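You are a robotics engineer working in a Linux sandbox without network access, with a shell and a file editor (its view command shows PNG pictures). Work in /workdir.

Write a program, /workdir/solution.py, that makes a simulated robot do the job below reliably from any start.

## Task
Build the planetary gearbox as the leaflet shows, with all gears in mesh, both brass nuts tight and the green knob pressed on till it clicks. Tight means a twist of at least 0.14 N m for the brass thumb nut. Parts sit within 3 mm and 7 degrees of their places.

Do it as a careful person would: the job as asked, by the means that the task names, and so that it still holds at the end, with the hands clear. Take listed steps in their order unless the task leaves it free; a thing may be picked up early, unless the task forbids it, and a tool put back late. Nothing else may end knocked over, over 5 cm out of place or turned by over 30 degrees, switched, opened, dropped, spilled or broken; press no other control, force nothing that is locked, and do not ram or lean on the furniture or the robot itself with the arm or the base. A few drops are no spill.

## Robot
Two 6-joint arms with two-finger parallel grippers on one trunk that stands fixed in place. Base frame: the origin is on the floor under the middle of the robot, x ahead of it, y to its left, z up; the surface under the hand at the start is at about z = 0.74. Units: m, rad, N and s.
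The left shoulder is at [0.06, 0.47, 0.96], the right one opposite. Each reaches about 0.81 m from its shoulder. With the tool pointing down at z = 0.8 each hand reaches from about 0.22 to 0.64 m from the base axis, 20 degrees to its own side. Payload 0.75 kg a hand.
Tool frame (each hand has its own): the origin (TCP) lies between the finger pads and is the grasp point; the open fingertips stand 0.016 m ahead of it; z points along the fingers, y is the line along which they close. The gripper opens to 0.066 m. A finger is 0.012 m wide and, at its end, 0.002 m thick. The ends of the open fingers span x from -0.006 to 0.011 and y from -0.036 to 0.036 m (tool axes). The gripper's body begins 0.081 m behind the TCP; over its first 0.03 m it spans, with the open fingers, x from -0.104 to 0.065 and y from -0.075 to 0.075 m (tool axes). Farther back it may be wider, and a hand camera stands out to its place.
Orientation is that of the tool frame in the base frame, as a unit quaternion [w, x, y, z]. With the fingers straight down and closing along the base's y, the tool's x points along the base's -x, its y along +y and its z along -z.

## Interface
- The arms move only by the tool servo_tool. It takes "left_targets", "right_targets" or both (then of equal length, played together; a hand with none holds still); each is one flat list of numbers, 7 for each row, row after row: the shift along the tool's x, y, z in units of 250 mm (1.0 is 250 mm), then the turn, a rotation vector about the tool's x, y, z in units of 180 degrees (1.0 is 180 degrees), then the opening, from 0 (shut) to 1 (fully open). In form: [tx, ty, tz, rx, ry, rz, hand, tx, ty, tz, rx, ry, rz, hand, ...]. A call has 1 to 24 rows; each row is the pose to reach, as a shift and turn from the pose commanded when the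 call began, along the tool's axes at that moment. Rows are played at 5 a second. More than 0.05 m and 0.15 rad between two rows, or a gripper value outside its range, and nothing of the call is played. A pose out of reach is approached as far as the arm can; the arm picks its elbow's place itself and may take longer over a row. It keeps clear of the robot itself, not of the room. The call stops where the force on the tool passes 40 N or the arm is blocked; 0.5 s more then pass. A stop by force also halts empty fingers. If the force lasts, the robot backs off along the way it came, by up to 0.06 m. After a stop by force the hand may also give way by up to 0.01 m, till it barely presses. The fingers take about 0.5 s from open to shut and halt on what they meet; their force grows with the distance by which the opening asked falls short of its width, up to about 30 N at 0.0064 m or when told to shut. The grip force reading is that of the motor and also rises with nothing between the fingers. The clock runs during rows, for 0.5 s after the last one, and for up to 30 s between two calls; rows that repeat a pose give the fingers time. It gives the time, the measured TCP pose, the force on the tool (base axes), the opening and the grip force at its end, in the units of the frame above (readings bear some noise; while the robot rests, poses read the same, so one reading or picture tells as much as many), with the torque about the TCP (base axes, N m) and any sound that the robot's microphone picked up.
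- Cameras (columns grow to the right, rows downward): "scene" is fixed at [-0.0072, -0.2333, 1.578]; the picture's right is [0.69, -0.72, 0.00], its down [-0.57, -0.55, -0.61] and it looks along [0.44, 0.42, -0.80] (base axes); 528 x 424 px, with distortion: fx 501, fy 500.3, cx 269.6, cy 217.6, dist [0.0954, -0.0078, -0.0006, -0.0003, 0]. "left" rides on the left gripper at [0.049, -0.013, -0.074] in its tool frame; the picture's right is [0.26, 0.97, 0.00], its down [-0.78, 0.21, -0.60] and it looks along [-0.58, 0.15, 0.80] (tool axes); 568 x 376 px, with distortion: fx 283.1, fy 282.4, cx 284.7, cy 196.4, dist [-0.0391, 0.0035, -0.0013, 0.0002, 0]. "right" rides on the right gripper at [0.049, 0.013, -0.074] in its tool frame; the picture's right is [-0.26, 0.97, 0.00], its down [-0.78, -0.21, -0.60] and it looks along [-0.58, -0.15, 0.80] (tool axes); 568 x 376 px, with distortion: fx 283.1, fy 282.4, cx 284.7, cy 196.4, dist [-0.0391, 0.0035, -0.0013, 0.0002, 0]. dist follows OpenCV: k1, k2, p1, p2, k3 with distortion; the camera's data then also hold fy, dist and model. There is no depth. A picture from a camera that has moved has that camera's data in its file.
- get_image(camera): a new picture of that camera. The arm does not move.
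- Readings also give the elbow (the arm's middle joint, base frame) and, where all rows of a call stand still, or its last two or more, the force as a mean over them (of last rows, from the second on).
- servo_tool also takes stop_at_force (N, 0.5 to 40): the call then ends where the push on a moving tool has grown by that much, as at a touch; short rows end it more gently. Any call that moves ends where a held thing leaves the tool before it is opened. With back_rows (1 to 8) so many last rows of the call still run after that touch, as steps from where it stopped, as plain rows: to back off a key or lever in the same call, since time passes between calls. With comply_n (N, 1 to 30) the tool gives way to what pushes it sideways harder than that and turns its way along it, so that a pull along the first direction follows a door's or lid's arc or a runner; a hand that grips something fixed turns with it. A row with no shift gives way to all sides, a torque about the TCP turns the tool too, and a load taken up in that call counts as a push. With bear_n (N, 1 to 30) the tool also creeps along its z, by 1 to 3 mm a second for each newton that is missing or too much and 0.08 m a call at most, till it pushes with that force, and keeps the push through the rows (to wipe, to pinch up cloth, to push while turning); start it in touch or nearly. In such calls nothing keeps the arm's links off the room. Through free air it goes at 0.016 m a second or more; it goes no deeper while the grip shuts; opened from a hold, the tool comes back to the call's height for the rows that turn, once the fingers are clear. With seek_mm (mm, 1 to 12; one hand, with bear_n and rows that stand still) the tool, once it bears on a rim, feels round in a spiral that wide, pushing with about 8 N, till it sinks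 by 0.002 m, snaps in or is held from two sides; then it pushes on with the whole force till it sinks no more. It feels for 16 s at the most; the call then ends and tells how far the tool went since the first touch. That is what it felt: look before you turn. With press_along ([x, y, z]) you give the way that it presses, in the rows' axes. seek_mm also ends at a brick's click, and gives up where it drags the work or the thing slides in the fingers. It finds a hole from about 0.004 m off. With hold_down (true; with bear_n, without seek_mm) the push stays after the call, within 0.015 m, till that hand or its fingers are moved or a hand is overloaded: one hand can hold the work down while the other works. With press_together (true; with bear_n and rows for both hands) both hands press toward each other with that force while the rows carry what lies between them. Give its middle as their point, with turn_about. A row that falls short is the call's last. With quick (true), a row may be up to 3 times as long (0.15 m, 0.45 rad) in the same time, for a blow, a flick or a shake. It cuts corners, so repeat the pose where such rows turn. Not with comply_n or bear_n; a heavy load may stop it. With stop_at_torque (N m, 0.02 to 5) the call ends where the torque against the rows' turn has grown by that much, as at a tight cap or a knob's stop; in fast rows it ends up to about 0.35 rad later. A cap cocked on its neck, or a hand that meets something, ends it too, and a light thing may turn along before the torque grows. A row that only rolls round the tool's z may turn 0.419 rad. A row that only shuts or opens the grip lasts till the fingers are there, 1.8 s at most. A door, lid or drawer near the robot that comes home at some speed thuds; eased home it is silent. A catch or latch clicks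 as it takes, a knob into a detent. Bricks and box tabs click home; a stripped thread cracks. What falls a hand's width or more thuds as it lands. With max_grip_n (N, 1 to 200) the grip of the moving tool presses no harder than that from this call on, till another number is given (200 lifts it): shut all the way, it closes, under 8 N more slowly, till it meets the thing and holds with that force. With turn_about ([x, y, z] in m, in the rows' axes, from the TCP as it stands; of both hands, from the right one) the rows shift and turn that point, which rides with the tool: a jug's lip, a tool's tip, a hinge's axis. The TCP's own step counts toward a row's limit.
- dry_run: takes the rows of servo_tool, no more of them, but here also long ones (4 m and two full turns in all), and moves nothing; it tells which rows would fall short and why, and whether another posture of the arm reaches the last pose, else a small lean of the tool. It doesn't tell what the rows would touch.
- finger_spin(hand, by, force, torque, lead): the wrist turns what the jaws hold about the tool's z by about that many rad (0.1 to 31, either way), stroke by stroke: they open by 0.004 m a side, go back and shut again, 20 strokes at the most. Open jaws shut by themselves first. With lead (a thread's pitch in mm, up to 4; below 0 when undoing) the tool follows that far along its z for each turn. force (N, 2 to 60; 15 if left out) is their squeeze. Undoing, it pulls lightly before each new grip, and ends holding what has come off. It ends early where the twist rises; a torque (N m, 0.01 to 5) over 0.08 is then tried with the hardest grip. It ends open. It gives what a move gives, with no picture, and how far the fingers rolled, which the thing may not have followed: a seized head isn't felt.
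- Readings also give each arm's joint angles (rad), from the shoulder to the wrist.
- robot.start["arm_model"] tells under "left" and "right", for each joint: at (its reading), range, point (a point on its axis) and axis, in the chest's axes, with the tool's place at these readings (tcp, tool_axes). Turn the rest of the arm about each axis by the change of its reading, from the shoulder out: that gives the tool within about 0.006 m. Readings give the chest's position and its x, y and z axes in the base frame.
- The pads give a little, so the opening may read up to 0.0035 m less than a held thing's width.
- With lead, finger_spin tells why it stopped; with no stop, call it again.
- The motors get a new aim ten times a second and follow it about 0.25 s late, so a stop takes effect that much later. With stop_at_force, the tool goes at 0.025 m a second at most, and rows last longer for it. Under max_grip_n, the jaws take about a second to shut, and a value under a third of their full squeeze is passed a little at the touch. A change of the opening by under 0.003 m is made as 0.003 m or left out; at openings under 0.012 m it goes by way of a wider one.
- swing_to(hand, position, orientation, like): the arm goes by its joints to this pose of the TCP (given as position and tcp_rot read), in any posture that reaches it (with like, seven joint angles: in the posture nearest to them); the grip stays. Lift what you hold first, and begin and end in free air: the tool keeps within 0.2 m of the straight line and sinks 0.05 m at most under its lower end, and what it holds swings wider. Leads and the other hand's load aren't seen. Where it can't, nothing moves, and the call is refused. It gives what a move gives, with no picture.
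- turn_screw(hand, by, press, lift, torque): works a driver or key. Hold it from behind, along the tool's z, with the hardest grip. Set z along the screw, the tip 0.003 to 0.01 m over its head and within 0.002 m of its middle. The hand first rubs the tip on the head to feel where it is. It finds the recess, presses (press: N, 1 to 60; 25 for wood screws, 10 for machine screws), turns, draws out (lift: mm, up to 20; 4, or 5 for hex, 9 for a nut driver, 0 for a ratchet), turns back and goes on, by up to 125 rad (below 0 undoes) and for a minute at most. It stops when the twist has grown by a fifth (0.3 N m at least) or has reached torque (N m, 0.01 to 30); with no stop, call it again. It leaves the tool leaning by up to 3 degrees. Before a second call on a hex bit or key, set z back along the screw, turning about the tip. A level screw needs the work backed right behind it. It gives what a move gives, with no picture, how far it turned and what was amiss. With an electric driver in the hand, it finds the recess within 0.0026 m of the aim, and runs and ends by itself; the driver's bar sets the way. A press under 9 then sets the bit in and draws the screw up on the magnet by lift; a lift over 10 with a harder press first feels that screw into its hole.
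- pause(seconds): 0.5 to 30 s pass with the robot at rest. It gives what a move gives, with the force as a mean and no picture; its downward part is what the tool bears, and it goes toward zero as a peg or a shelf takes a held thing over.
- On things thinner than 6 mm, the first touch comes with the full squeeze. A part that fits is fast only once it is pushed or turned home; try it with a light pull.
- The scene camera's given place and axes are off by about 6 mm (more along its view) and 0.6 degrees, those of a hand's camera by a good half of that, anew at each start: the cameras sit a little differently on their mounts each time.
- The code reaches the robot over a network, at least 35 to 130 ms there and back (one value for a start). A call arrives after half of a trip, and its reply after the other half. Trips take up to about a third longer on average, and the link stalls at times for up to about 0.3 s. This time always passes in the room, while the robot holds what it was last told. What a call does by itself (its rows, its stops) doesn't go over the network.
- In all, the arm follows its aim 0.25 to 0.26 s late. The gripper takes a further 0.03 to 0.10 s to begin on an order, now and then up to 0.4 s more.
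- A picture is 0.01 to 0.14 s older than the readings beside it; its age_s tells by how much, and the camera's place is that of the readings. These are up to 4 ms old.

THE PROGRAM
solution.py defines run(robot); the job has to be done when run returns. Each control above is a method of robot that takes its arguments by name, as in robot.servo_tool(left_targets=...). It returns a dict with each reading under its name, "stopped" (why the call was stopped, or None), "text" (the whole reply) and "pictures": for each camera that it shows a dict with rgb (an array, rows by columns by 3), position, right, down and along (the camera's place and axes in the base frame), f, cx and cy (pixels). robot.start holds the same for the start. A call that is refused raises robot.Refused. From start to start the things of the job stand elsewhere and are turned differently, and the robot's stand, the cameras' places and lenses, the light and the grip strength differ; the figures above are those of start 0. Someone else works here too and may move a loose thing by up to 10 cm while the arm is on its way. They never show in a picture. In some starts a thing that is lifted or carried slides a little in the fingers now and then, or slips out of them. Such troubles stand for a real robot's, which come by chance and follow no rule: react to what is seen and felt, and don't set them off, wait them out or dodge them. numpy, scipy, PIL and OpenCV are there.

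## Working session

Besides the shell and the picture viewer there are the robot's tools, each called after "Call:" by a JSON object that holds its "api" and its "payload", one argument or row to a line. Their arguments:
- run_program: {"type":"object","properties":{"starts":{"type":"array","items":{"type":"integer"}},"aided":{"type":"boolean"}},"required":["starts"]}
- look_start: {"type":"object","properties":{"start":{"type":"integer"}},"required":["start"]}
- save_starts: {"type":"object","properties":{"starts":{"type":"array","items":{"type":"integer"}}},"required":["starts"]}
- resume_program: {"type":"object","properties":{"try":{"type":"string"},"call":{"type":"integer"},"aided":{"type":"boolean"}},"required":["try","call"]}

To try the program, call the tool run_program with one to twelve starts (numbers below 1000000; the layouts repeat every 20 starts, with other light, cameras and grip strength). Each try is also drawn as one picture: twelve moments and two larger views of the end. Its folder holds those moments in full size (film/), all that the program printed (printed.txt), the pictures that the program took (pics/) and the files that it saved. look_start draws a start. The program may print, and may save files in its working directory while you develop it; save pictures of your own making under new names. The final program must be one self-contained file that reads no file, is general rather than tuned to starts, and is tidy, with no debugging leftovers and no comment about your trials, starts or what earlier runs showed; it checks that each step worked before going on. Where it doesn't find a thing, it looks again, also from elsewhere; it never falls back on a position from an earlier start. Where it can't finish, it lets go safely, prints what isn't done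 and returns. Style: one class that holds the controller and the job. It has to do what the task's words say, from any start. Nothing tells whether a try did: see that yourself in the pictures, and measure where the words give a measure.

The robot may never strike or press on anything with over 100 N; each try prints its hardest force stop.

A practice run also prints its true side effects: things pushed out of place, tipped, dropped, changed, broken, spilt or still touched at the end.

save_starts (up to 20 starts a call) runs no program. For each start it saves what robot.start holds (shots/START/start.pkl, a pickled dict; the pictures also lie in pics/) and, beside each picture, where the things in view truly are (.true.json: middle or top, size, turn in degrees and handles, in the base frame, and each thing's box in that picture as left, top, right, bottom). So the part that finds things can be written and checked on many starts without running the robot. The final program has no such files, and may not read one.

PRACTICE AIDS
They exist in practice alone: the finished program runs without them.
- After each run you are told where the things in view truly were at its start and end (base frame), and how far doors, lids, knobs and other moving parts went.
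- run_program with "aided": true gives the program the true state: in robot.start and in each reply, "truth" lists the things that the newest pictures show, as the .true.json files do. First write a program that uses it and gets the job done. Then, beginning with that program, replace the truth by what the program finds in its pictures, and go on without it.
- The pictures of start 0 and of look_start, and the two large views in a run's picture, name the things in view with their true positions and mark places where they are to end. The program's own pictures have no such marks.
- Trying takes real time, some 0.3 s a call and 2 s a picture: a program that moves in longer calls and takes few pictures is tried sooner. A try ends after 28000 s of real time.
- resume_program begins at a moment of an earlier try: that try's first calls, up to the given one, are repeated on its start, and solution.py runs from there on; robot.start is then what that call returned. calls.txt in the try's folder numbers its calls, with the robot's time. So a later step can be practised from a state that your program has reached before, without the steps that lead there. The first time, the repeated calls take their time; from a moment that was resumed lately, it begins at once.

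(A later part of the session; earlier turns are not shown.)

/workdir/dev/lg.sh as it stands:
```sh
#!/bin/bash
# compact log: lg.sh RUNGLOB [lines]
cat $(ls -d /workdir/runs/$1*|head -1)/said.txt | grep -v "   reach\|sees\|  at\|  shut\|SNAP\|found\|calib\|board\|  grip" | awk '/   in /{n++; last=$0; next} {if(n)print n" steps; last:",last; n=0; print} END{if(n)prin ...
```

Call:
{"api": "run_program", "payload": {
  "starts": [101,103,110,111,112,113,114,115],
  "aided": true
}}

```text
start 101: the program ran to its end; ended at 4416 s after 2516 calls; force stops 12, the hardest at 40 N; side effects: none; picture: runs/036_start101/film.png
truly, at the start (base frame, m): black ball bearing middle [0.539, 0.305, 0.744], turned -107.0 degrees; teal planet carrier middle [0.453, 0.267, 0.76], turned 88.0 degrees; steel planet axle middle [0.53, 0.09, 0.764], turned -21.0 degrees; orange planet gear middle [0.459, -0.164, 0.759], turned -11.0 degrees; steel planet axle middle [0.426, -0.009, 0.745], turned -88.0 degrees; orange planet gear middle [0.531, -0.195, 0.759], turned -70.0 degrees; steel planet axle middle [0.432, 0.041, 0.745], turned 91.0 degrees; orange planet gear middle [0.542, -0.273, 0.759], turned 85.0 degrees; grey ring gear middle [0.634, 0.188, 0.759], turned 83.0 degrees; yellow sun gear middle [0.507, -0.383, 0.763], turned -83.0 degrees; white gearbox cover middle [0.642, -0.225, 0.758], turned -90.0 degrees; brass thumb nut middle [0.411, -0.056, 0.746], turned 10.0 degrees; brass thumb nut middle [0.436, -0.247, 0.749], turned -2.0 degrees; green drive knob middle [0.434, -0.338, 0.753], turned 147.0 degrees; black gearbox housing middle [0.58, -0.03, 0.779], turned -90.0 degrees; gearbox kit board middle [0.58, -0.03, 0.75], turned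 -90.0 degrees
truly, at the end (base frame, m): teal planet carrier middle [0.575, -0.061, 0.771], turned 141.0 degrees; steel planet axle middle [0.569, -0.026, 0.782], turned -15.0 degrees; orange planet gear middle [0.61, -0.059, 0.785], turned 50.0 degrees; steel planet axle middle [0.561, -0.078, 0.784], turned 59.0 degrees; orange planet gear middle [0.569, -0.026, 0.785], turned 169.0 degrees; steel planet axle middle [0.61, -0.059, 0.782], turned 0.0 degrees; orange planet gear middle [0.561, -0.077, 0.787], turned 19.0 degrees; grey ring gear middle [0.58, -0.054, 0.786], turned 56.0 degrees; yellow sun gear middle [0.58, -0.054, 0.795], turned 159.0 degrees; white gearbox cover middle [0.58, -0.054, 0.799], turned -124.0 degrees; brass thumb nut middle [0.616, -0.003, 0.806], turned -170.0 degrees; green drive knob middle [0.427, -0.338, 0.747], turned 149.0 degrees
Trying again: the nut does not go in.
Trying again: the nut slipped out of the fingers.
Trying again: the nut does not go in.
Trying again: the nut does not go in.
Trying again: the nut slipped out of the fingers.
Trying again: the fingers did not close on the nut.
Trying again: the nut is nowhere to be seen.
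Giving up: the nut is nowhere to be seen.
Not done: nut, knob.
calls 2516 cpu 572 MB 793

start 103: the program ran to its end; ended at 1997 s after 1079 calls; force stops 0; side effects: none; picture: runs/036_start103/film.png
truly, at the start (base frame, m): black ball bearing middle [0.295, 0.188, 0.752], turned -175.0 degrees; teal planet carrier middle [0.341, 0.35, 0.76], turned 6.0 degrees; steel planet axle middle [0.369, 0.176, 0.764], turned 114.0 degrees; orange planet gear middle [0.285, 0.026, 0.753], turned -158.0 degrees; steel planet axle middle [0.387, 0.248, 0.764], turned 117.0 degrees; orange planet gear middle [0.395, -0.105, 0.759], turned -90.0 degrees; steel planet axle middle [0.374, 0.408, 0.752], turned -31.0 degrees; orange planet gear middle [0.28, -0.123, 0.747], turned -153.0 degrees; grey ring gear middle [0.511, 0.342, 0.759], turned 85.0 degrees; yellow sun gear middle [0.373, -0.276, 0.763], turned -112.0 degrees; white gearbox cover middle [0.492, -0.125, 0.758], turned -90.0 degrees; brass thumb nut middle [0.374, -0.042, 0.758], turned 99.0 degrees; brass thumb nut middle [0.342, -0.149, 0.758], turned -13.0 degrees; green drive knob middle [0.282, -0.203, 0.747], turned 146.0 degrees; black gearbox housing middle [0.43, 0.07, 0.779], turned -90.0 degrees; gearbox kit board middle [0.43, 0.07, 0.75], turned -90.0 degrees
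truly, at the end (base frame, m): teal planet carrier middle [0.425, 0.077, 0.767], turned 40.0 degrees; orange planet gear middle [0.459, 0.076, 0.783], turned 25.0 degrees; orange planet gear middle [0.42, 0.043, 0.783], turned 25.0 degrees; steel planet axle middle [0.42, 0.043, 0.78], turned 121.0 degrees; orange planet gear middle [0.411, 0.094, 0.783], turned 115.0 degrees; grey ring gear middle [0.43, 0.071, 0.783], turned 90.0 degrees; yellow sun gear middle [0.43, 0.071, 0.792], turned 160.0 degrees; white gearbox cover middle [0.43, 0.071, 0.796], turned -90.0 degrees; brass thumb nut middle [0.43, 0.009, 0.805], turned 142.0 degrees; green drive knob middle [0.43, 0.071, 0.812], turned 5.0 degrees
The gearbox is built.
calls 1079 cpu 157 MB 421

start 110: the program ran to its end; ended at 2402 s after 1280 calls; force stops 0; side effects: none; picture: runs/036_start110/film.png
truly, at the start (base frame, m): black ball bearing middle [0.448, 0.33, 0.756], turned 97.0 degrees; teal planet carrier middle [0.333, 0.267, 0.749], turned 74.0 degrees; steel planet axle middle [0.338, -0.055, 0.752], turned -138.0 degrees; orange planet gear middle [0.445, -0.1, 0.759], turned -90.0 degrees; steel planet axle middle [0.308, 0.003, 0.745], turned 91.0 degrees; orange planet gear middle [0.445, -0.155, 0.759], turned -90.0 degrees; steel planet axle middle [0.354, -0.114, 0.764], turned -26.0 degrees; orange planet gear middle [0.445, -0.21, 0.759], turned -90.0 degrees; grey ring gear middle [0.534, 0.281, 0.759], turned 89.0 degrees; yellow sun gear middle [0.47, -0.336, 0.763], turned -155.0 degrees; white gearbox cover middle [0.542, -0.175, 0.758], turned -90.0 degrees; brass thumb nut middle [0.326, 0.14, 0.746], turned 32.0 degrees; brass thumb nut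 middle [0.385, -0.13, 0.758], turned 71.0 degrees; green drive knob middle [0.332, -0.181, 0.747], turned 83.0 degrees; black gearbox housing middle [0.48, 0.02, 0.779], turned -90.0 degrees; gearbox kit board middle [0.48, 0.02, 0.75], turned -90.0 degrees
truly, at the end (base frame, m): orange planet gear middle [0.489, -0.008, 0.783], turned -140.0 degrees; orange planet gear middle [0.45, 0.027, 0.783], turned -171.0 degrees; grey ring gear middle [0.48, 0.021, 0.783], turned 90.0 degrees; yellow sun gear middle [0.48, 0.021, 0.792], turned 131.0 degrees; white gearbox cover middle [0.48, 0.021, 0.796], turned -90.0 degrees; brass thumb nut middle [0.48, 0.082, 0.805], turned -117.0 degrees; brass thumb nut middle [0.48, -0.042, 0.805], turned 27.0 degrees; green drive knob middle [0.48, 0.021, 0.812], turned -65.0 degrees
The gearbox is built.
calls 1280 cpu 193 MB 531

start 111: the program ran to its end; ended at 2193 s after 1189 calls; force stops 0; side effects: none; picture: runs/036_start111/film.png
truly, at the start (base frame, m): black ball bearing middle [0.505, 0.312, 0.756], turned 172.0 degrees; teal planet carrier middle [0.425, 0.447, 0.753], turned -145.0 degrees; steel planet axle middle [0.458, 0.251, 0.764], turned 121.0 degrees; orange planet gear middle [0.386, 0.091, 0.753], turned 2.0 degrees; steel planet axle middle [0.495, 0.447, 0.752], turned -67.0 degrees; orange planet gear middle [0.495, -0.055, 0.759], turned -90.0 degrees; steel planet axle middle [0.47, 0.219, 0.764], turned -138.0 degrees; orange planet gear middle [0.501, -0.132, 0.759], turned 120.0 degrees; grey ring gear middle [0.592, 0.315, 0.759], turned -90.0 degrees; yellow sun gear middle [0.487, -0.243, 0.763], turned -56.0 degrees; white gearbox cover middle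 [0.613, -0.043, 0.758], turned 92.0 degrees; brass thumb nut middle [0.5, 0.004, 0.758], turned 45.0 degrees; brass thumb nut middle [0.383, -0.135, 0.746], turned -2.0 degrees; green drive knob middle [0.43, -0.074, 0.759], turned 18.0 degrees; black gearbox housing middle [0.53, 0.12, 0.779], turned -90.0 degrees; gearbox kit board middle [0.53, 0.12, 0.75], turned -90.0 degrees
truly, at the end (base frame, m): teal planet carrier middle [0.53, 0.127, 0.767], turned 3.0 degrees; steel planet axle middle [0.529, 0.149, 0.78], turned -93.0 degrees; orange planet gear middle [0.557, 0.106, 0.783], turned 100.0 degrees; steel planet axle middle [0.557, 0.106, 0.78], turned 145.0 degrees; orange planet gear middle [0.529, 0.15, 0.783], turned -21.0 degrees; steel planet axle middle [0.505, 0.103, 0.78], turned 78.0 degrees; orange planet gear middle [0.505, 0.103, 0.783], turned 159.0 degrees; grey ring gear middle [0.531, 0.12, 0.783], turned -90.0 degrees; yellow sun gear middle [0.53, 0.12, 0.792], turned -78.0 degrees; white gearbox cover middle [0.531, 0.12, 0.796], turned 90.0 degrees; brass thumb nut middle [0.53, 0.182, 0.805], turned -80.0 degrees; brass thumb nut middle [0.53, 0.058, 0.805], turned 54.0 degrees; green drive knob middle [0.53, 0.12, 0.812], turned -20.0 degrees
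The gearbox is built.
calls 1189 cpu 194 MB 445

start 112: the program ran to its end; ended at 2575 s after 1583 calls; force stops 101, the hardest at 40 N; side effects: none; picture: runs/036_start112/film.png
truly, at the start (base frame, m): black ball bearing middle [0.391, 0.187, 0.756], turned 44.0 degrees; teal planet carrier middle [0.43, 0.276, 0.76], turned -96.0 degrees; steel planet axle middle [0.34, 0.017, 0.752], turned 73.0 degrees; orange planet gear middle [0.334, -0.136, 0.753], turned -135.0 degrees; steel planet axle middle [0.424, 0.148, 0.764], turned 148.0 degrees; orange planet gear middle [0.426, -0.207, 0.759], turned 119.0 degrees; steel planet axle middle [0.436, 0.187, 0.764], turned 176.0 degrees; orange planet gear middle [0.445, -0.26, 0.759], turned -90.0 degrees; grey ring gear middle [0.538, 0.195, 0.759], turned -86.0 degrees; yellow sun gear middle [0.478, -0.393, 0.763], turned -94.0 degrees; white gearbox cover middle [0.576, -0.27, 0.758], turned -105.0 degrees; brass thumb nut middle [0.336, -0.021, 0.746], turned -145.0 degrees; brass thumb nut middle [0.356, -0.209, 0.758], turned -157.0 degrees; green drive knob middle [0.357, -0.271, 0.759], turned -145.0 degrees; black gearbox housing middle [0.48, -0.03, 0.779], turned -90.0 degrees; gearbox kit board middle [0.48, -0.03, 0.75], turned -90.0 degrees
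truly, at the end (base frame, m): teal planet carrier middle [0.483, -0.036, 0.767], turned -164.0 degrees; orange planet gear middle [0.502, -0.008, 0.783], turned 41.0 degrees; orange planet gear middle [0.489, -0.058, 0.783], turned 72.0 degrees; steel planet axle middle [0.502, -0.007, 0.78], turned 117.0 degrees; orange planet gear middle [0.451, -0.022, 0.783], turned -17.0 degrees; grey ring gear middle [0.481, -0.03, 0.783], turned -90.0 degrees; yellow sun gear middle [0.481, -0.029, 0.792], turned -114.0 degrees; white gearbox cover middle [0.481, -0.03, 0.796], turned -90.0 degrees; brass thumb nut middle [0.481, -0.091, 0.805], turned -97.0 degrees; brass thumb nut middle [0.481, 0.033, 0.805], turned 98.0 degrees; green drive knob middle [0.481, -0.029, 0.812], turned -47.0 degrees
Trying again: the bearing does not go in.
The gearbox is built.
calls 1583 cpu 188 MB 403

start 113: the program ran to its end; ended at 2283 s after 1214 calls; force stops 0; side effects: none; picture: runs/036_start113/film.png
truly, at the start (base frame, m): black ball bearing middle [0.381, 0.243, 0.756], turned 35.0 degrees; teal planet carrier middle [0.282, 0.368, 0.749], turned 84.0 degrees; steel planet axle middle [0.431, 0.224, 0.764], turned 111.0 degrees; orange planet gear middle [0.395, 0.0, 0.759], turned -90.0 degrees; steel planet axle middle [0.434, 0.021, 0.764], turned 38.0 degrees; orange planet gear middle [0.395, -0.055, 0.759], turned -90.0 degrees; steel planet axle middle [0.291, 0.147, 0.752], turned -170.0 degrees; orange planet gear middle [0.395, -0.11, 0.759], turned -90.0 degrees; grey ring gear middle [0.509, 0.367, 0.759], turned 63.0 degrees; yellow sun gear middle [0.386, -0.254, 0.763], turned 68.0 degrees; white gearbox cover middle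 [0.522, -0.139, 0.758], turned -111.0 degrees; brass thumb nut middle [0.276, 0.045, 0.746], turned -177.0 degrees; brass thumb nut middle [0.349, -0.068, 0.758], turned -36.0 degrees; green drive knob middle [0.289, -0.184, 0.754], turned 129.0 degrees; black gearbox housing middle [0.43, 0.12, 0.779], turned -90.0 degrees; gearbox kit board middle [0.43, 0.12, 0.75], turned -90.0 degrees
truly, at the end (base frame, m): orange planet gear middle [0.436, 0.15, 0.783], turned 75.0 degrees; orange planet gear middle [0.4, 0.113, 0.783], turned 43.0 degrees; orange planet gear middle [0.45, 0.1, 0.783], turned 42.0 degrees; grey ring gear middle [0.428, 0.121, 0.783], turned -90.0 degrees; yellow sun gear middle [0.429, 0.121, 0.792], turned -56.0 degrees; white gearbox cover middle [0.429, 0.121, 0.796], turned -90.0 degrees; brass thumb nut middle [0.429, 0.183, 0.805], turned 93.0 degrees; brass thumb nut middle [0.429, 0.059, 0.805], turned -165.0 degrees; green drive knob middle [0.429, 0.121, 0.812], turned 28.0 degrees; blue cloth middle [0.614, 0.565, 0.763], its own corners [[0.537, 0.588, 0.741], [0.544, 0.476, 0.747], [0.691, 0.599, 0.741], [0.598, 0.626, 0.758]], 21% lying open
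The gearbox is built.
calls 1214 cpu 202 MB 406

start 114: the program ran to its end; ended at 1639 s after 779 calls; force stops 0; side effects: none; picture: runs/036_start114/film.png
truly, at the start (base frame, m): black ball bearing middle [0.45, 0.293, 0.756], turned 52.0 degrees; teal planet carrier middle [0.397, 0.2, 0.753], turned -137.0 degrees; steel planet axle middle [0.386, 0.478, 0.752], turned -83.0 degrees; orange planet gear middle [0.495, 0.05, 0.759], turned -90.0 degrees; steel planet axle middle [0.411, 0.503, 0.752], turned 151.0 degrees; orange planet gear middle [0.495, -0.005, 0.759], turned -90.0 degrees; steel planet axle middle [0.523, 0.477, 0.764], turned -107.0 degrees; orange planet gear middle [0.495, -0.06, 0.759], turned -90.0 degrees; grey ring gear middle [0.592, 0.365, 0.759], turned -90.0 degrees; yellow sun gear middle [0.436, -0.204, 0.753], turned 119.0 degrees; white gearbox cover middle [0.621, -0.108, 0.758], turned 71.0 degrees; brass thumb nut middle [0.417, 0.034, 0.758], turned -145.0 degrees; brass thumb nut middle [0.447, -0.063, 0.758], turned -80.0 degrees; green drive knob middle [0.392, -0.08, 0.755], turned 61.0 degrees; black gearbox housing middle [0.53, 0.17, 0.779], turned -90.0 degrees; gearbox kit board middle [0.53, 0.17, 0.75], turned -90.0 degrees
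truly, at the end (base frame, m): black ball bearing middle [0.53, 0.17, 0.762], turned -104.0 degrees; teal planet carrier middle [0.525, 0.176, 0.779], turned -17.0 degrees; steel planet axle middle [0.493, 0.158, 0.782], turned -85.0 degrees; orange planet gear middle [0.495, 0.05, 0.759], turned -90.0 degrees; steel planet axle middle [0.542, 0.143, 0.774], turned -74.0 degrees; orange planet gear middle [0.495, -0.005, 0.759], turned -90.0 degrees; steel planet axle middle [0.514, 0.188, 0.763], turned 130.0 degrees; orange planet gear middle [0.495, -0.06, 0.759], turned -90.0 degrees; grey ring gear middle [0.592, 0.365, 0.759], turned -90.0 degrees; yellow sun gear middle [0.436, -0.204, 0.753], turned 119.0 degrees; white gearbox cover middle [0.621, -0.108, 0.758], turned 71.0 degrees; brass thumb nut middle [0.417, 0.034, 0.758], turned -145.0 degrees; brass thumb nut middle [0.447, -0.063, 0.758], turned -80.0 degrees; green drive knob middle [0.392, -0.08, 0.755], turned 61.0 degrees
Trying again: the axle is not seen in its place.
Trying again: the axle is not seen in its place.
Trying again: the axle is nowhere to be seen.
Trying again: the axle is nowhere to be seen.
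Trying again: the axle is nowhere to be seen.
Giving up: the axle is nowhere to be seen.
Not done: axle, planet, planet, planet, ring, sun, cover, nut, nut, knob.
calls 779 cpu 215 MB 749

start 115: the program ran to its end; ended at 2404 s after 1260 calls; force stops 0; side effects: none; picture: runs/036_start115/film.png
truly, at the start (base frame, m): black ball bearing middle [0.502, 0.302, 0.756], turned 178.0 degrees; teal planet carrier middle [0.454, 0.425, 0.76], turned 127.0 degrees; steel planet axle middle [0.382, -0.002, 0.745], turned 91.0 degrees; orange planet gear middle [0.495, 0.0, 0.759], turned -90.0 degrees; steel planet axle middle [0.384, 0.253, 0.745], turned 91.0 degrees; orange planet gear middle [0.495, -0.055, 0.759], turned -90.0 degrees; steel planet axle middle [0.552, 0.216, 0.764], turned -134.0 degrees; orange planet gear middle [0.385, -0.186, 0.753], turned -50.0 degrees; grey ring gear middle [0.592, 0.315, 0.759], turned -90.0 degrees; yellow sun gear middle [0.611, -0.183, 0.775], turned -150.0 degrees; white gearbox cover middle [0.592, -0.075, 0.758], turned -90.0 degrees; brass thumb nut middle [0.432, -0.01, 0.758], turned -90.0 degrees; brass thumb nut middle [0.387, -0.06, 0.746], turned 105.0 degrees; green drive knob middle [0.451, -0.109, 0.759], turned 80.0 degrees; black gearbox housing middle [0.53, 0.12, 0.779], turned -90.0 degrees; gearbox kit board middle [0.53, 0.12, 0.75], turned -90.0 degrees
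truly, at the end (base frame, m): teal planet carrier middle [0.529, 0.112, 0.767], turned 175.0 degrees; steel planet axle middle [0.557, 0.132, 0.78], turned 52.0 degrees; orange planet gear middle [0.505, 0.137, 0.783], turned 175.0 degrees; orange planet gear middle [0.557, 0.132, 0.783], turned -154.0 degrees; steel planet axle middle [0.505, 0.137, 0.78], turned -134.0 degrees; orange planet gear middle [0.527, 0.09, 0.783], turned -65.0 degrees; grey ring gear middle [0.53, 0.12, 0.783], turned -90.0 degrees; yellow sun gear middle [0.53, 0.119, 0.792], turned -81.0 degrees; white gearbox cover middle [0.53, 0.12, 0.796], turned -90.0 degrees; brass thumb nut middle [0.53, 0.057, 0.805], turned -89.0 degrees; brass thumb nut middle [0.53, 0.181, 0.805], turned -29.0 degrees; green drive knob middle [0.53, 0.119, 0.812], turned 172.0 degrees
The gearbox is built.
calls 1260 cpu 205 MB 537
```

```bash
cd /workdir; grep -n "STOP\|TROUBLE\|ASTRAY" runs/036_start101/said.txt | cut -c1-200 | head -40; echo; bash dev/lg.sh 036_start101 400 | grep -n "" | sed -n '/SNAP\|== nut/,$p' | head -70
```

```text
742:[880] TROUBLE the nut does not go in
745:[883] STOP left stopped in row 4 (left hand): the force on the tool passed its limit at 40 N (the readings [-0.49  0.96  1.11 -1.23  0.73 -1.6 ] []
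746:[885] STOP left stopped in row 5 (left hand): the force on the tool passed its limit at 40 N (the readings [-0.49  0.95  1.11 -1.19  0.74 -1.6 ] []
748:[888] STOP left stopped in row 4 (left hand): the held thing left the tool; the commanded pose is now the  [-0.49  0.88  1.18 -1.13  0.7  -1.87] []
749:[888] TROUBLE the nut slipped out of the fingers
772:[929] STOP left stopped in row 5 (left hand): the force on the tool passed its limit at 40 N (the readings [-0.79  1.01  0.78  0.35  0.93  2.52] []
773:[931] STOP left stopped in row 6 (left hand): the force on the tool passed its limit at 40 N (the readings [-0.76  1.    0.79  0.25  0.92  2.58] []
855:[1015] STOP left stopped in row 7 (left hand): the force on the tool passed its limit at 40 N (the readings [-0.72  1.07  0.69  0.02  0.83  2.66] []
872:[1032] STOP left stopped in row 5 (left hand): the force on the tool passed its limit at 40 N (the readings [-0.71  1.07  0.69 -0.04  0.83  2.68] []
898:[1058] STOP left stopped in row 5 (left hand): the force on the tool passed its limit at 40 N (the readings [-0.7   1.02  0.68 -0.04  0.87  2.46] []
899:[1060] STOP left stopped in row 13 (left hand): the force on the tool passed its limit at 40 N (the reading [-0.73  1.01  0.72  0.09  0.82  1.36] []
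1432:[1824] TROUBLE the nut does not go in
1579:[1984] TROUBLE the nut does not go in
1581:[1985] STOP right stopped in row 8 (right hand): the force on the tool passed its limit at 40 N (the reading [ 0.64  0.86  1.1  -0.25  0.68 -2.04] []
1583:[1989] STOP right stopped in row 12 (right hand): the held thing left the tool; the commanded pose is now th [0.68 0.82 1.11 0.2  0.82 0.63] []
1584:[1989] TROUBLE the nut slipped out of the fingers
1605:[2107] STOP right stopped in row 4 (right hand): the force on the tool passed its limit at 40 N (the reading [ 0.66  0.96  0.79 -0.17  1.15 -2.65] []
1771:[2291] TROUBLE the fingers did not close on the nut
1776:[2360] STOP right stopped in row 9 (right hand): the force on the tool passed its limit at 40 N (the reading [0.56 1.11 0.67 0.38 0.73 2.69] []
1779:[2403] TROUBLE the nut is nowhere to be seen
1784:[2510] STOP right stopped in row 6 (right hand): the force on the tool passed its limit at 40 N (the reading [0.52 1.13 0.62 0.39 0.78 2.67] []
1786:[2513] TROUBLE the nut is nowhere to be seen

72:[663] == nut right 40.00 6.62 False [0. 0. 8.5]
73:[675] place 5.30 False [-108. 23.5 11.23] -49.82
74:[690] inspect nut [0.42 0.39] err [ 0.2 -0.7 0.8] true [-106. 30. 10.] tilt 88/90
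75:[690] == nut left -48.01 1.56 True [1.61 0.04 6.58]
76:[703] place 0.37 True [ 0.47 61.64 53.28] 35.68
77:87 steps; last: [880] in [-0.56 -0.65] 7.28 0.00 tilt 2.47 F 2.31 12
78:[880] TROUBLE the nut does not go in
79:[883] STOP left stopped in row 4 (left hand): the force on the tool passed its limit at 40 N (the readings [-0.49 0.96 1.11 -1.23 0.73 -1.6 ] []
80:[885] STOP left stopped in row 5 (left hand): the force on the tool passed its limit at 40 N (the readings [-0.49 0.95 1.11 -1.19 0.74 -1.6 ] []
81:[888] STOP left stopped in row 4 (left hand): the held thing left the tool; the commanded pose is now the [-0.49 0.88 1.18 -1.13 0.7 -1.87] []
82:[888] TROUBLE the nut slipped out of the fingers
83:[910] inspect nut [0.55 0.3 0.58] err [ 0.6 -0.3 -0.9] true [ 0. 63. 62.] tilt 5/3
84:[910] left 2.54 7.62 4.54 err [ 0.6 -0.3 -0.9] true [ 0. 63. 62.] tilt 5/3
85:[910] == nut left 34.75 0.55 True [ 1.21 -0.33 6.33]
86:[928] place 0.35 True [ 2.42 61.8 53.29] 30.13
87:[929] STOP left stopped in row 5 (left hand): the force on the tool passed its limit at 40 N (the readings [-0.79 1.01 0.78 0.35 0.93 2.52] []
88:[931] STOP left stopped in row 6 (left hand): the force on the tool passed its limit at 40 N (the readings [-0.76 1. 0.79 0.25 0.92 2.58] []
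89:40 steps; last: [1013] in [ 0.01 -1.84] 9.76 -0.00 tilt 3.76 F -0.22 0
90:[1015] STOP left stopped in row 7 (left hand): the force on the tool passed its limit at 40 N (the readings [-0.72 1.07 0.69 0.02 0.83 2.66] []
91:8 steps; last: [1031] in [ 0.58 -1.2 ] 7.79 0.00 tilt 1.90 F -0.47 0
92:[1032] STOP left stopped in row 5 (left hand): the force on the tool passed its limit at 40 N (the readings [-0.71 1.07 0.69 -0.04 0.83 2.68] []
93:10 steps; last: [1052] in [ 0.25 -1.4 ] 5.61 0.00 tilt 4.83 F 2.49 3
94:[1056] left 1.89 5.86 4.76 err [ 0.3 0.1 -0.4] true [ 6. 33. 60.] tilt 5/2
95:[1056] == screw left 36 -40.00 0.81
96:[1058] STOP left stopped in row 5 (left hand): the force on the tool passed its limit at 40 N (the readings [-0.7 1.02 0.68 -0.04 0.87 2.46] []
97:[1060] STOP left stopped in row 13 (left hand): the force on the tool passed its limit at 40 N (the reading [-0.73 1.01 0.72 0.09 0.82 1.36] []
98:[1069] stroke 36 19.30 -0.14 4 [-0.5 -0.7 0.1] 7.30 3.70 true [ 6. 34. 60.] yaw -143.0 tilt 2
99:[1074] stroke 36 19.40 0.08 5 [-1.8 -0. 0.1] 7.20 3.79 true [ 5. 36. 60.] yaw 180.0 tilt 2
100:[1082] stroke 36 19.40 -0.04 5 [-1.8 -0.6 0.1] 7.10 3.78 true [ 4. 38. 60.] yaw 143.0 tilt 2
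101:[1091] stroke 36 19.40 -0.10 5 [-1.8 -0.1 0.1] 7.00 3.70 true [ 4. 40. 60.] yaw 106.0 tilt 2
102:[1096] stroke 36 19.30 0.14 3 [-1.5 -0.7 -0.6] 6.90 3.73 true [ 2. 41. 59.] yaw 69.0 tilt 2
103:[1110] stroke 36 19.30 0.09 4 [-1.2 -0.8 -0.2] 6.80 3.44 true [ 2. 43. 59.] yaw 32.0 tilt 2
104:[1122] stroke 36 19.30 -0.08 4 [-1.3 -0.9 -0.1] 6.70 3.43 true [ 2. 44. 59.] yaw -4.0 tilt 2
105:[1131] stroke 36 19.40 -0.03 4 [-2.1 -0.4 -0. ] 6.60 3.39 true [ 1. 46. 59.] yaw -42.0 tilt 2
106:[1136] stroke 36 19.40 0.14 3 [-1.6 -0.6 -0.3] 6.50 3.31 true [ 1. 47. 59.] yaw -78.0 tilt 2
107:[1141] stroke 36 19.30 0.02 4 [-1. -1. -0.5] 6.40 3.44 true [ 1. 47. 59.] yaw -114.0 tilt 2
108:[1146] stroke 36 19.30 0.15 4 [-0.5 -0.1 -0.7] 6.30 3.50 true [ 1. 49. 59.] yaw -151.0 tilt 2
109:[1155] stroke 36 19.30 0.06 5 [-1.4 -0.8 -0.1] 6.20 3.55 true [ 1. 49. 59.] yaw 172.0 tilt 2
110:[1160] stroke 36 19.40 0.04 4 [-1.2 -0.9 -0.2] 6.10 3.60 true [ 1. 49. 58.] yaw 135.0 tilt 2
111:[1170] stroke 36 19.40 0.09 4 [-0.8 -0.9 0.1] 6.00 3.43 true [ 1. 49. 59.] yaw 99.0 tilt 2
112:[1179] stroke 36 19.40 0.03 3 [-0.9 -0.1 -0.2] 5.90 3.34 true [ 1. 50. 58.] yaw 61.0 tilt 2
113:[1193] stroke 36 19.30 -0.04 4 [-0.9 -0.8 -0. ] 5.80 3.15 true [ 1. 50. 58.] yaw 25.0 tilt 2
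114:[1198] stroke 36 19.30 0.23 4 [-1.4 -0.5 0.2] 5.70 2.88 true [ 1. 51. 58.] yaw -12.0 tilt 2
115:[1207] stroke 36 19.30 -0.15 5 [-1.3 -0.5 0.3] 5.60 2.90 true [ 0. 51. 58.] yaw -51.0 tilt 2
116:[1212] stroke 36 19.40 0.05 4 [-0.4 -0.5 0.2] 5.50 2.86 true [ 0. 52. 58.] yaw -88.0 tilt 2
117:[1222] stroke 36 19.40 0.12 4 [-0.9 -0.7 -0.1] 5.40 2.87 true [ 1. 52. 58.] yaw -125.0 tilt 2
118:[1227] stroke 36 19.40 0.04 3 [-1. -0.7 -0. ] 5.30 2.74 true [ 1. 52. 58.] yaw -162.0 tilt 2
119:[1232] stroke 36 19.30 0.14 4 [-1.1 -0.9 0.3] 5.20 2.55 true [ 1. 52. 58.] yaw 161.0 tilt 2
120:[1243] stroke 36 19.30 0.04 3 [-1.1 -0.8 0.4] 5.10 2.40 true [ 0. 52. 58.] yaw 124.0 tilt 2
121:[1248] stroke 36 19.40 0.10 3 [-1.3 -0.9 0.4] 5.00 2.45 true [ 0. 53. 58.] yaw 87.0 tilt 2
122:[1253] stroke 36 19.40 0.12 3 [-1.6 -0.4 0.1] 4.90 2.52 true [-1. 54. 58.] yaw 49.0 tilt 2
123:[1262] stroke 36 19.40 0.08 4 [-0.9 -0.5 0.1] 4.80 2.41 true [ 0. 54. 57.] yaw 12.0 tilt 2
124:[1267] stroke 36 19.30 0.16 4 [-1.9 0.3 0.2] 4.70 2.27 true [-1. 55. 57.] yaw -24.0 tilt 2
125:[1275] stroke 36 19.30 0.17 3 [ 0. -0.1 -0.6] 4.60 2.27 true [ 0. 56. 57.] yaw -62.0 tilt 2
126:[1286] stroke 36 19.10 0.16 4 [-0.9 -0.9 0.2] 4.50 2.14 true [ 0. 56. 58.] yaw -99.0 tilt 2
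127:[1296] stroke 36 19.40 0.03 3 [-0.7 -1.4 0.3] 4.40 1.82 true [ 0. 56. 57.] yaw -136.0 tilt 2
128:[1301] stroke 36 19.40 -0.03 4 [-0.9 -1. 0.3] 4.30 1.65 true [ 0. 56. 57.] yaw -173.0 tilt 2
129:[1311] stroke 36 19.40 -0.01 4 [-1.1 -0.6 0.6] 4.20 1.50 true [ 0. 56. 57.] yaw 150.0 tilt 2
130:[1316] stroke 36 19.30 -0.03 4 [-1.7 -1.4 1.4] 4.10 1.37 true [-1. 56. 57.] yaw 114.0 tilt 2
131:[1328] stroke 36 19.30 0.09 3 [-0.6 -1.4 -0. ] 4.00 1.59 true [-1. 56. 57.] yaw 77.0 tilt 2
132:[1333] stroke 36 19.30 -0.18 3 [-1.1 -1.8 0.4] 3.90 1.63 true [-1. 55. 57.] yaw 40.0 tilt 2
133:[1338] stroke 36 19.40 -0.13 3 [-1.5 -1.5 -0. ] 3.80 1.76 true [-1. 55. 57.] yaw 2.0 tilt 2
134:[1343] stroke 36 19.40 -0.11 3 [-1.1 -1.3 0.1] 3.70 1.65 true [-1. 56. 57.] yaw -34.0 tilt 2
135:[1348] stroke 36 19.30 0.00 3 [-0.9 -1.4 0.6] 3.60 1.56 true [-2. 55. 57.] yaw -71.0 tilt 2
136:[1358] stroke 36 19.30 0.19 2 [-0.5 -1.4 0.1] 3.50 1.67 true [-1. 55. 57.] yaw -107.0 tilt 2
137:[1367] stroke 36 19.10 0.07 3 [-1.1 -1. -0.2] 3.40 1.60 true [-2. 56. 57.] yaw -145.0 tilt 2
138:[1372] stroke 36 19.40 0.09 3 [-0.9 -1.2 0.2] 3.30 1.34 true [-2. 56. 56.] yaw 178.0 tilt 2
139:[1377] stroke 36 19.40 0.07 4 [-0.9 -1.2 -0.1] 3.20 1.11 true [-2. 56. 56.] yaw 141.0 tilt 2
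140:[1386] stroke 36 19.40 -0.04 3 [-0.9 -1.1 -0. ] 3.10 0.94 true [-2. 56. 56.] yaw 105.0 tilt 2
141:[1395] stroke 36 19.10 0.07 4 [-1.3 -1.4 0.4] 3.00 0.75 true [-2. 55. 56.] yaw 69.0 tilt 2
```

```bash
cd /workdir; bash dev/lg.sh 036_start114 400 | head -60; echo; grep -n "STOP\|TROUBLE\|ASTRAY" runs/036_start112/said.txt | cut -c1-200 | sed -n '1,6p;96,110p'
```

```text
[57] inspect sun [0.34 0.33] err [-0.1 -0.5 0.8] true [ -94. -374. 1.] tilt 116/117
[62] inspect axle [0.15 0.18 0.15] err [ 117.5 -583.3 10.8] true [ -7. 307. 12.] tilt 4/0
[67] inspect axle [0.23 0.25 0.19] err [ 140.7 -567. -10.9] true [ -7. 307. 12.] tilt 93/0
[74] inspect axle [0.15 0.18 0.09] err [ 106.7 -142.9 15.6] true [ -7. 307. 12.] tilt 5/0
[78] inspect bearing [0.42 0.61] err [-0.2 0.2 -0.4] true [-80. 123. 4.] tilt 3/0
[78] == bearing left 10.00 0.29 True [0.04 0.26 5.02]
[89] place 0.16 True [ 0.04 -0.13 8.97] 9.62
8 steps; last: [108] in [-0.39 0.41] 1.59 -0.00 tilt 3.24 F 3.16 3
[112] left 0.40 1.64 2.87 err [ 0.4 -0.3 1.6] true [ 0. 0. 10.] tilt 3/0
[116] inspect carrier [0.53 0.54] err [-2.6 12.1 -0.9] true [-133. 30. 1.] tilt 15/15
[116] == carrier left 5.08 0.30 True [-9.43 16.33 9.65]
[128] place 0.17 True [ 0.04 -0.24 8.48] 20.57
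9 steps; last: [149] in [-0.44 0.14] 0.43 -0.00 tilt 0.19 F 3.86 2
[153] left 0.34 -0.06 1.65 err [-0. 0. 0.4] true [ 4. 6. 15.] tilt 2/0
[157] inspect axle [0.51 0.52 0.02] err [-0.4 0.6 -1.3] true [ -7. 307. 12.] tilt 1/0
[157] == axle left 15.00 0.25 True [ 0.29 -0.58 14.59]
[170] place 0.16 True [17.41 24.24 17.58] 14.82
8 steps; last: [188] in [0.1 0.31] -0.11 0.02 tilt 2.75 F -0.03 0
[192] left 1.03 0.13 3.41 err [ 0.4 -1.3 -0.2] true [18. 25. 28.] tilt 4/0
[196] inspect axle [0.44 0.46 0.45] err [-0.4 0.3 1.2] true [-144. 308. 0.] tilt 2/0
[196] == axle left 15.00 0.25 True [-0.23 0.61 14.59]
[208] place 0.15 True [-29.81 3.09 17.68] 14.57
9 steps; last: [228] in [-1.64 0.11] -0.60 -0.03 tilt 2.89 F 1.34 0
[232] left 0.59 -1.32 3.28 err [ 0.5 -0.2 -1. ] true [-30. 4. 28.] tilt 3/0
[246] inspect axle [0. 0.01] err [-145.9 -371.5 -28. ] true [-30. 4. 28.] tilt 0/0
[253] inspect axle [0. 0.11 0.05] err [ 100.6 -120.3 -23.1] true [18. 24. 28.] tilt 90/0
[258] inspect axle [0.05 0.05] err [110.9 -24.7 12.2] true [-119. 333. 0.] tilt 1/0
[262] inspect axle [0.05 0.47 0.06 0.03] err [ 0.7 0.4 -1.4] true [-119. 333. 0.] tilt 1/0
[262] == axle left 15.00 0.26 True [-0.36 0.53 14.59]
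[273] place 0.15 True [ 11.15 -27.81 17.9 ] 15.85
9 steps; last: [294] in [-1.04 0.2 ] -1.25 -0.02 tilt 1.42 F 0.97 0
[298] left 2.75 -2.13 2.55 err [ 1. -0.3 -1.8] true [ 14. -27. 28.] tilt 3/0
[302] inspect axle [0.42 0.39 0.29 0.14] err [ 2.1 -0.4 -0.9] true [ 14. -27. 28.] tilt 9/0
[302] left 3.13 -1.21 9.47 err [ 2.1 -0.4 -0.9] true [ 14. -27. 28.] tilt 9/0
[302] TROUBLE the axle is not seen in its place
[311] inspect axle [0.46 0.43 0.26] err [ 2.6 -1.8 -0.6] true [ 14. -27. 28.] tilt 15/0
[311] left 2.88 -0.97 14.53 err [ 2.6 -1.8 -0.6] true [ 14. -27. 28.] tilt 15/0
[311] == axle left 18.91 0.32 True [ 0.19 0.1 14.51]
[324] place 0.19 True [ 13.76 -27.44 17.86] 6.20
7 steps; last: [340] in [ 1.63 -0.25] -0.57 0.01 tilt 0.62 F -2.01 0
[348] inspect axle [0.1 0.1 0.12 0.11] err [ 42.9 -21. -4.6] true [ 12. -27. 22.] tilt 4/32
[348] TROUBLE the axle is not seen in its place
[366] inspect axle [0.11 0.1 0.05] err [-24.4 -40.1 -18. ] true [-37. -12. 30.] tilt 2/33
[370] inspect axle [0.01 0.02 0. ] err [-128. 288.4 -10.9] true [-16. 18. 11.] tilt 0/90
[374] inspect axle [0.05 0.05] err [-70.2 105. 1.5] true [-16. 18. 11.] tilt 1/90
[378] inspect axle [0. 0.] err [-59.9 113.6 1. ] true [-16. 18. 11.] tilt 0/90
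[415] inspect axle [0.16 0.2 0.14] err [ 72. 140.6 0.9] true [-16. 18. 11.] tilt 2/90
[454] inspect axle [0.06 0.14 0.08] err [121.6 14.3 -21.9] true [ 12. -27. 22.] tilt 92/32
[454] TROUBLE the axle is nowhere to be seen
[475] inspect axle [0.11 0.17 0.02] err [ 111.1 -224.7 -9. ] true [ 12. -27. 22.] tilt 93/32
[481] inspect axle [0.11 0.11 0.08 0.04] err [ 123. -256. -9.3] true [ 12. -27. 22.] tilt 95/32
[486] inspect axle [0.09 0.14 0.08] err [ 57.3 214.2 15. ] true [-16. 18. 11.] tilt 2/90
[523] inspect axle [0.05 0.05 0.01] err [125.9 378.3 -10.8] true [-16. 18. 11.] tilt 2/90
[559] inspect axle [0.01 0.1 0.03 0.01] err [129.6 346.4 -10.9] true [-16. 18. 11.] tilt 2/90
[559] TROUBLE the axle is nowhere to be seen
[580] inspect axle [0.12 0.17 0.02] err [ 108.8 -222.5 -8.7] true [ 12. -27. 22.] tilt 95/32
[585] inspect axle [0.06 0.09 0.07] err [ 80.2 135.5 2.4] true [-16. 18. 11.] tilt 92/90
[622] inspect axle [0.09 0.13 0.07] err [ 78.2 220. 14.7] true [-16. 18. 11.] tilt 4/90
[658] inspect axle [0.2 0.25] err [-83.9 -50.6 -17.2] true [-37. -12. 30.] tilt 5/33
[664] inspect axle [0.2 0.17 0.1 ] err [-79.6 -4.2 -21.3] true [-37. -12. 30.] tilt 2/33

71:[110] STOP left stopped in row 5 (left hand): the force on the tool passed its limit at 40 N (the readings [-0.83  1.14  0.44 -0.16  1.32 -2.83] []
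76:[115] STOP left stopped in row 4 (left hand): the force on the tool passed its limit at 40 N (the readings [-0.83  1.11  0.38 -0.15  1.35 -2.83] []
93:[132] STOP left stopped in row 3 (left hand): the force on the tool passed its limit at 40 N (the readings [-0.83  1.15  0.45 -0.15  1.28 -2.82] []
96:[135] STOP left stopped in row 3 (left hand): the force on the tool passed its limit at 40 N (the readings [-0.83  1.14  0.41 -0.15  1.31 -2.83] []
99:[138] STOP left stopped in row 3 (left hand): the force on the tool passed its limit at 40 N (the readings [-0.83  1.12  0.4  -0.15  1.33 -2.83] []
102:[141] STOP left stopped in row 6 (left hand): the force on the tool passed its limit at 40 N (the readings [-0.83  1.15  0.46 -0.16  1.32 -2.83] []
400:[441] STOP left stopped in row 3 (left hand): the force on the tool passed its limit at 40 N (the readings [-0.83  1.16  0.48 -0.16  1.29 -2.8 ] []
403:[444] STOP left stopped in row 3 (left hand): the force on the tool passed its limit at 40 N (the readings [-0.83  1.15  0.48 -0.16  1.28 -2.8 ] []
406:[447] STOP left stopped in row 3 (left hand): the force on the tool passed its limit at 40 N (the readings [-0.83  1.15  0.45 -0.16  1.29 -2.8 ] []
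409:[450] STOP left stopped in row 3 (left hand): the force on the tool passed its limit at 40 N (the readings [-0.83  1.13  0.44 -0.16  1.3  -2.8 ] ['rm can: row 2 (row 2: joint 2 at its end (1 is at
410:[451] TROUBLE the bearing does not go in
412:[452] STOP left stopped in row 4 (left hand): the force on the tool passed its limit at 40 N (the readings [-0.83  1.11  0.37 -0.15  1.34 -2.81] []
```

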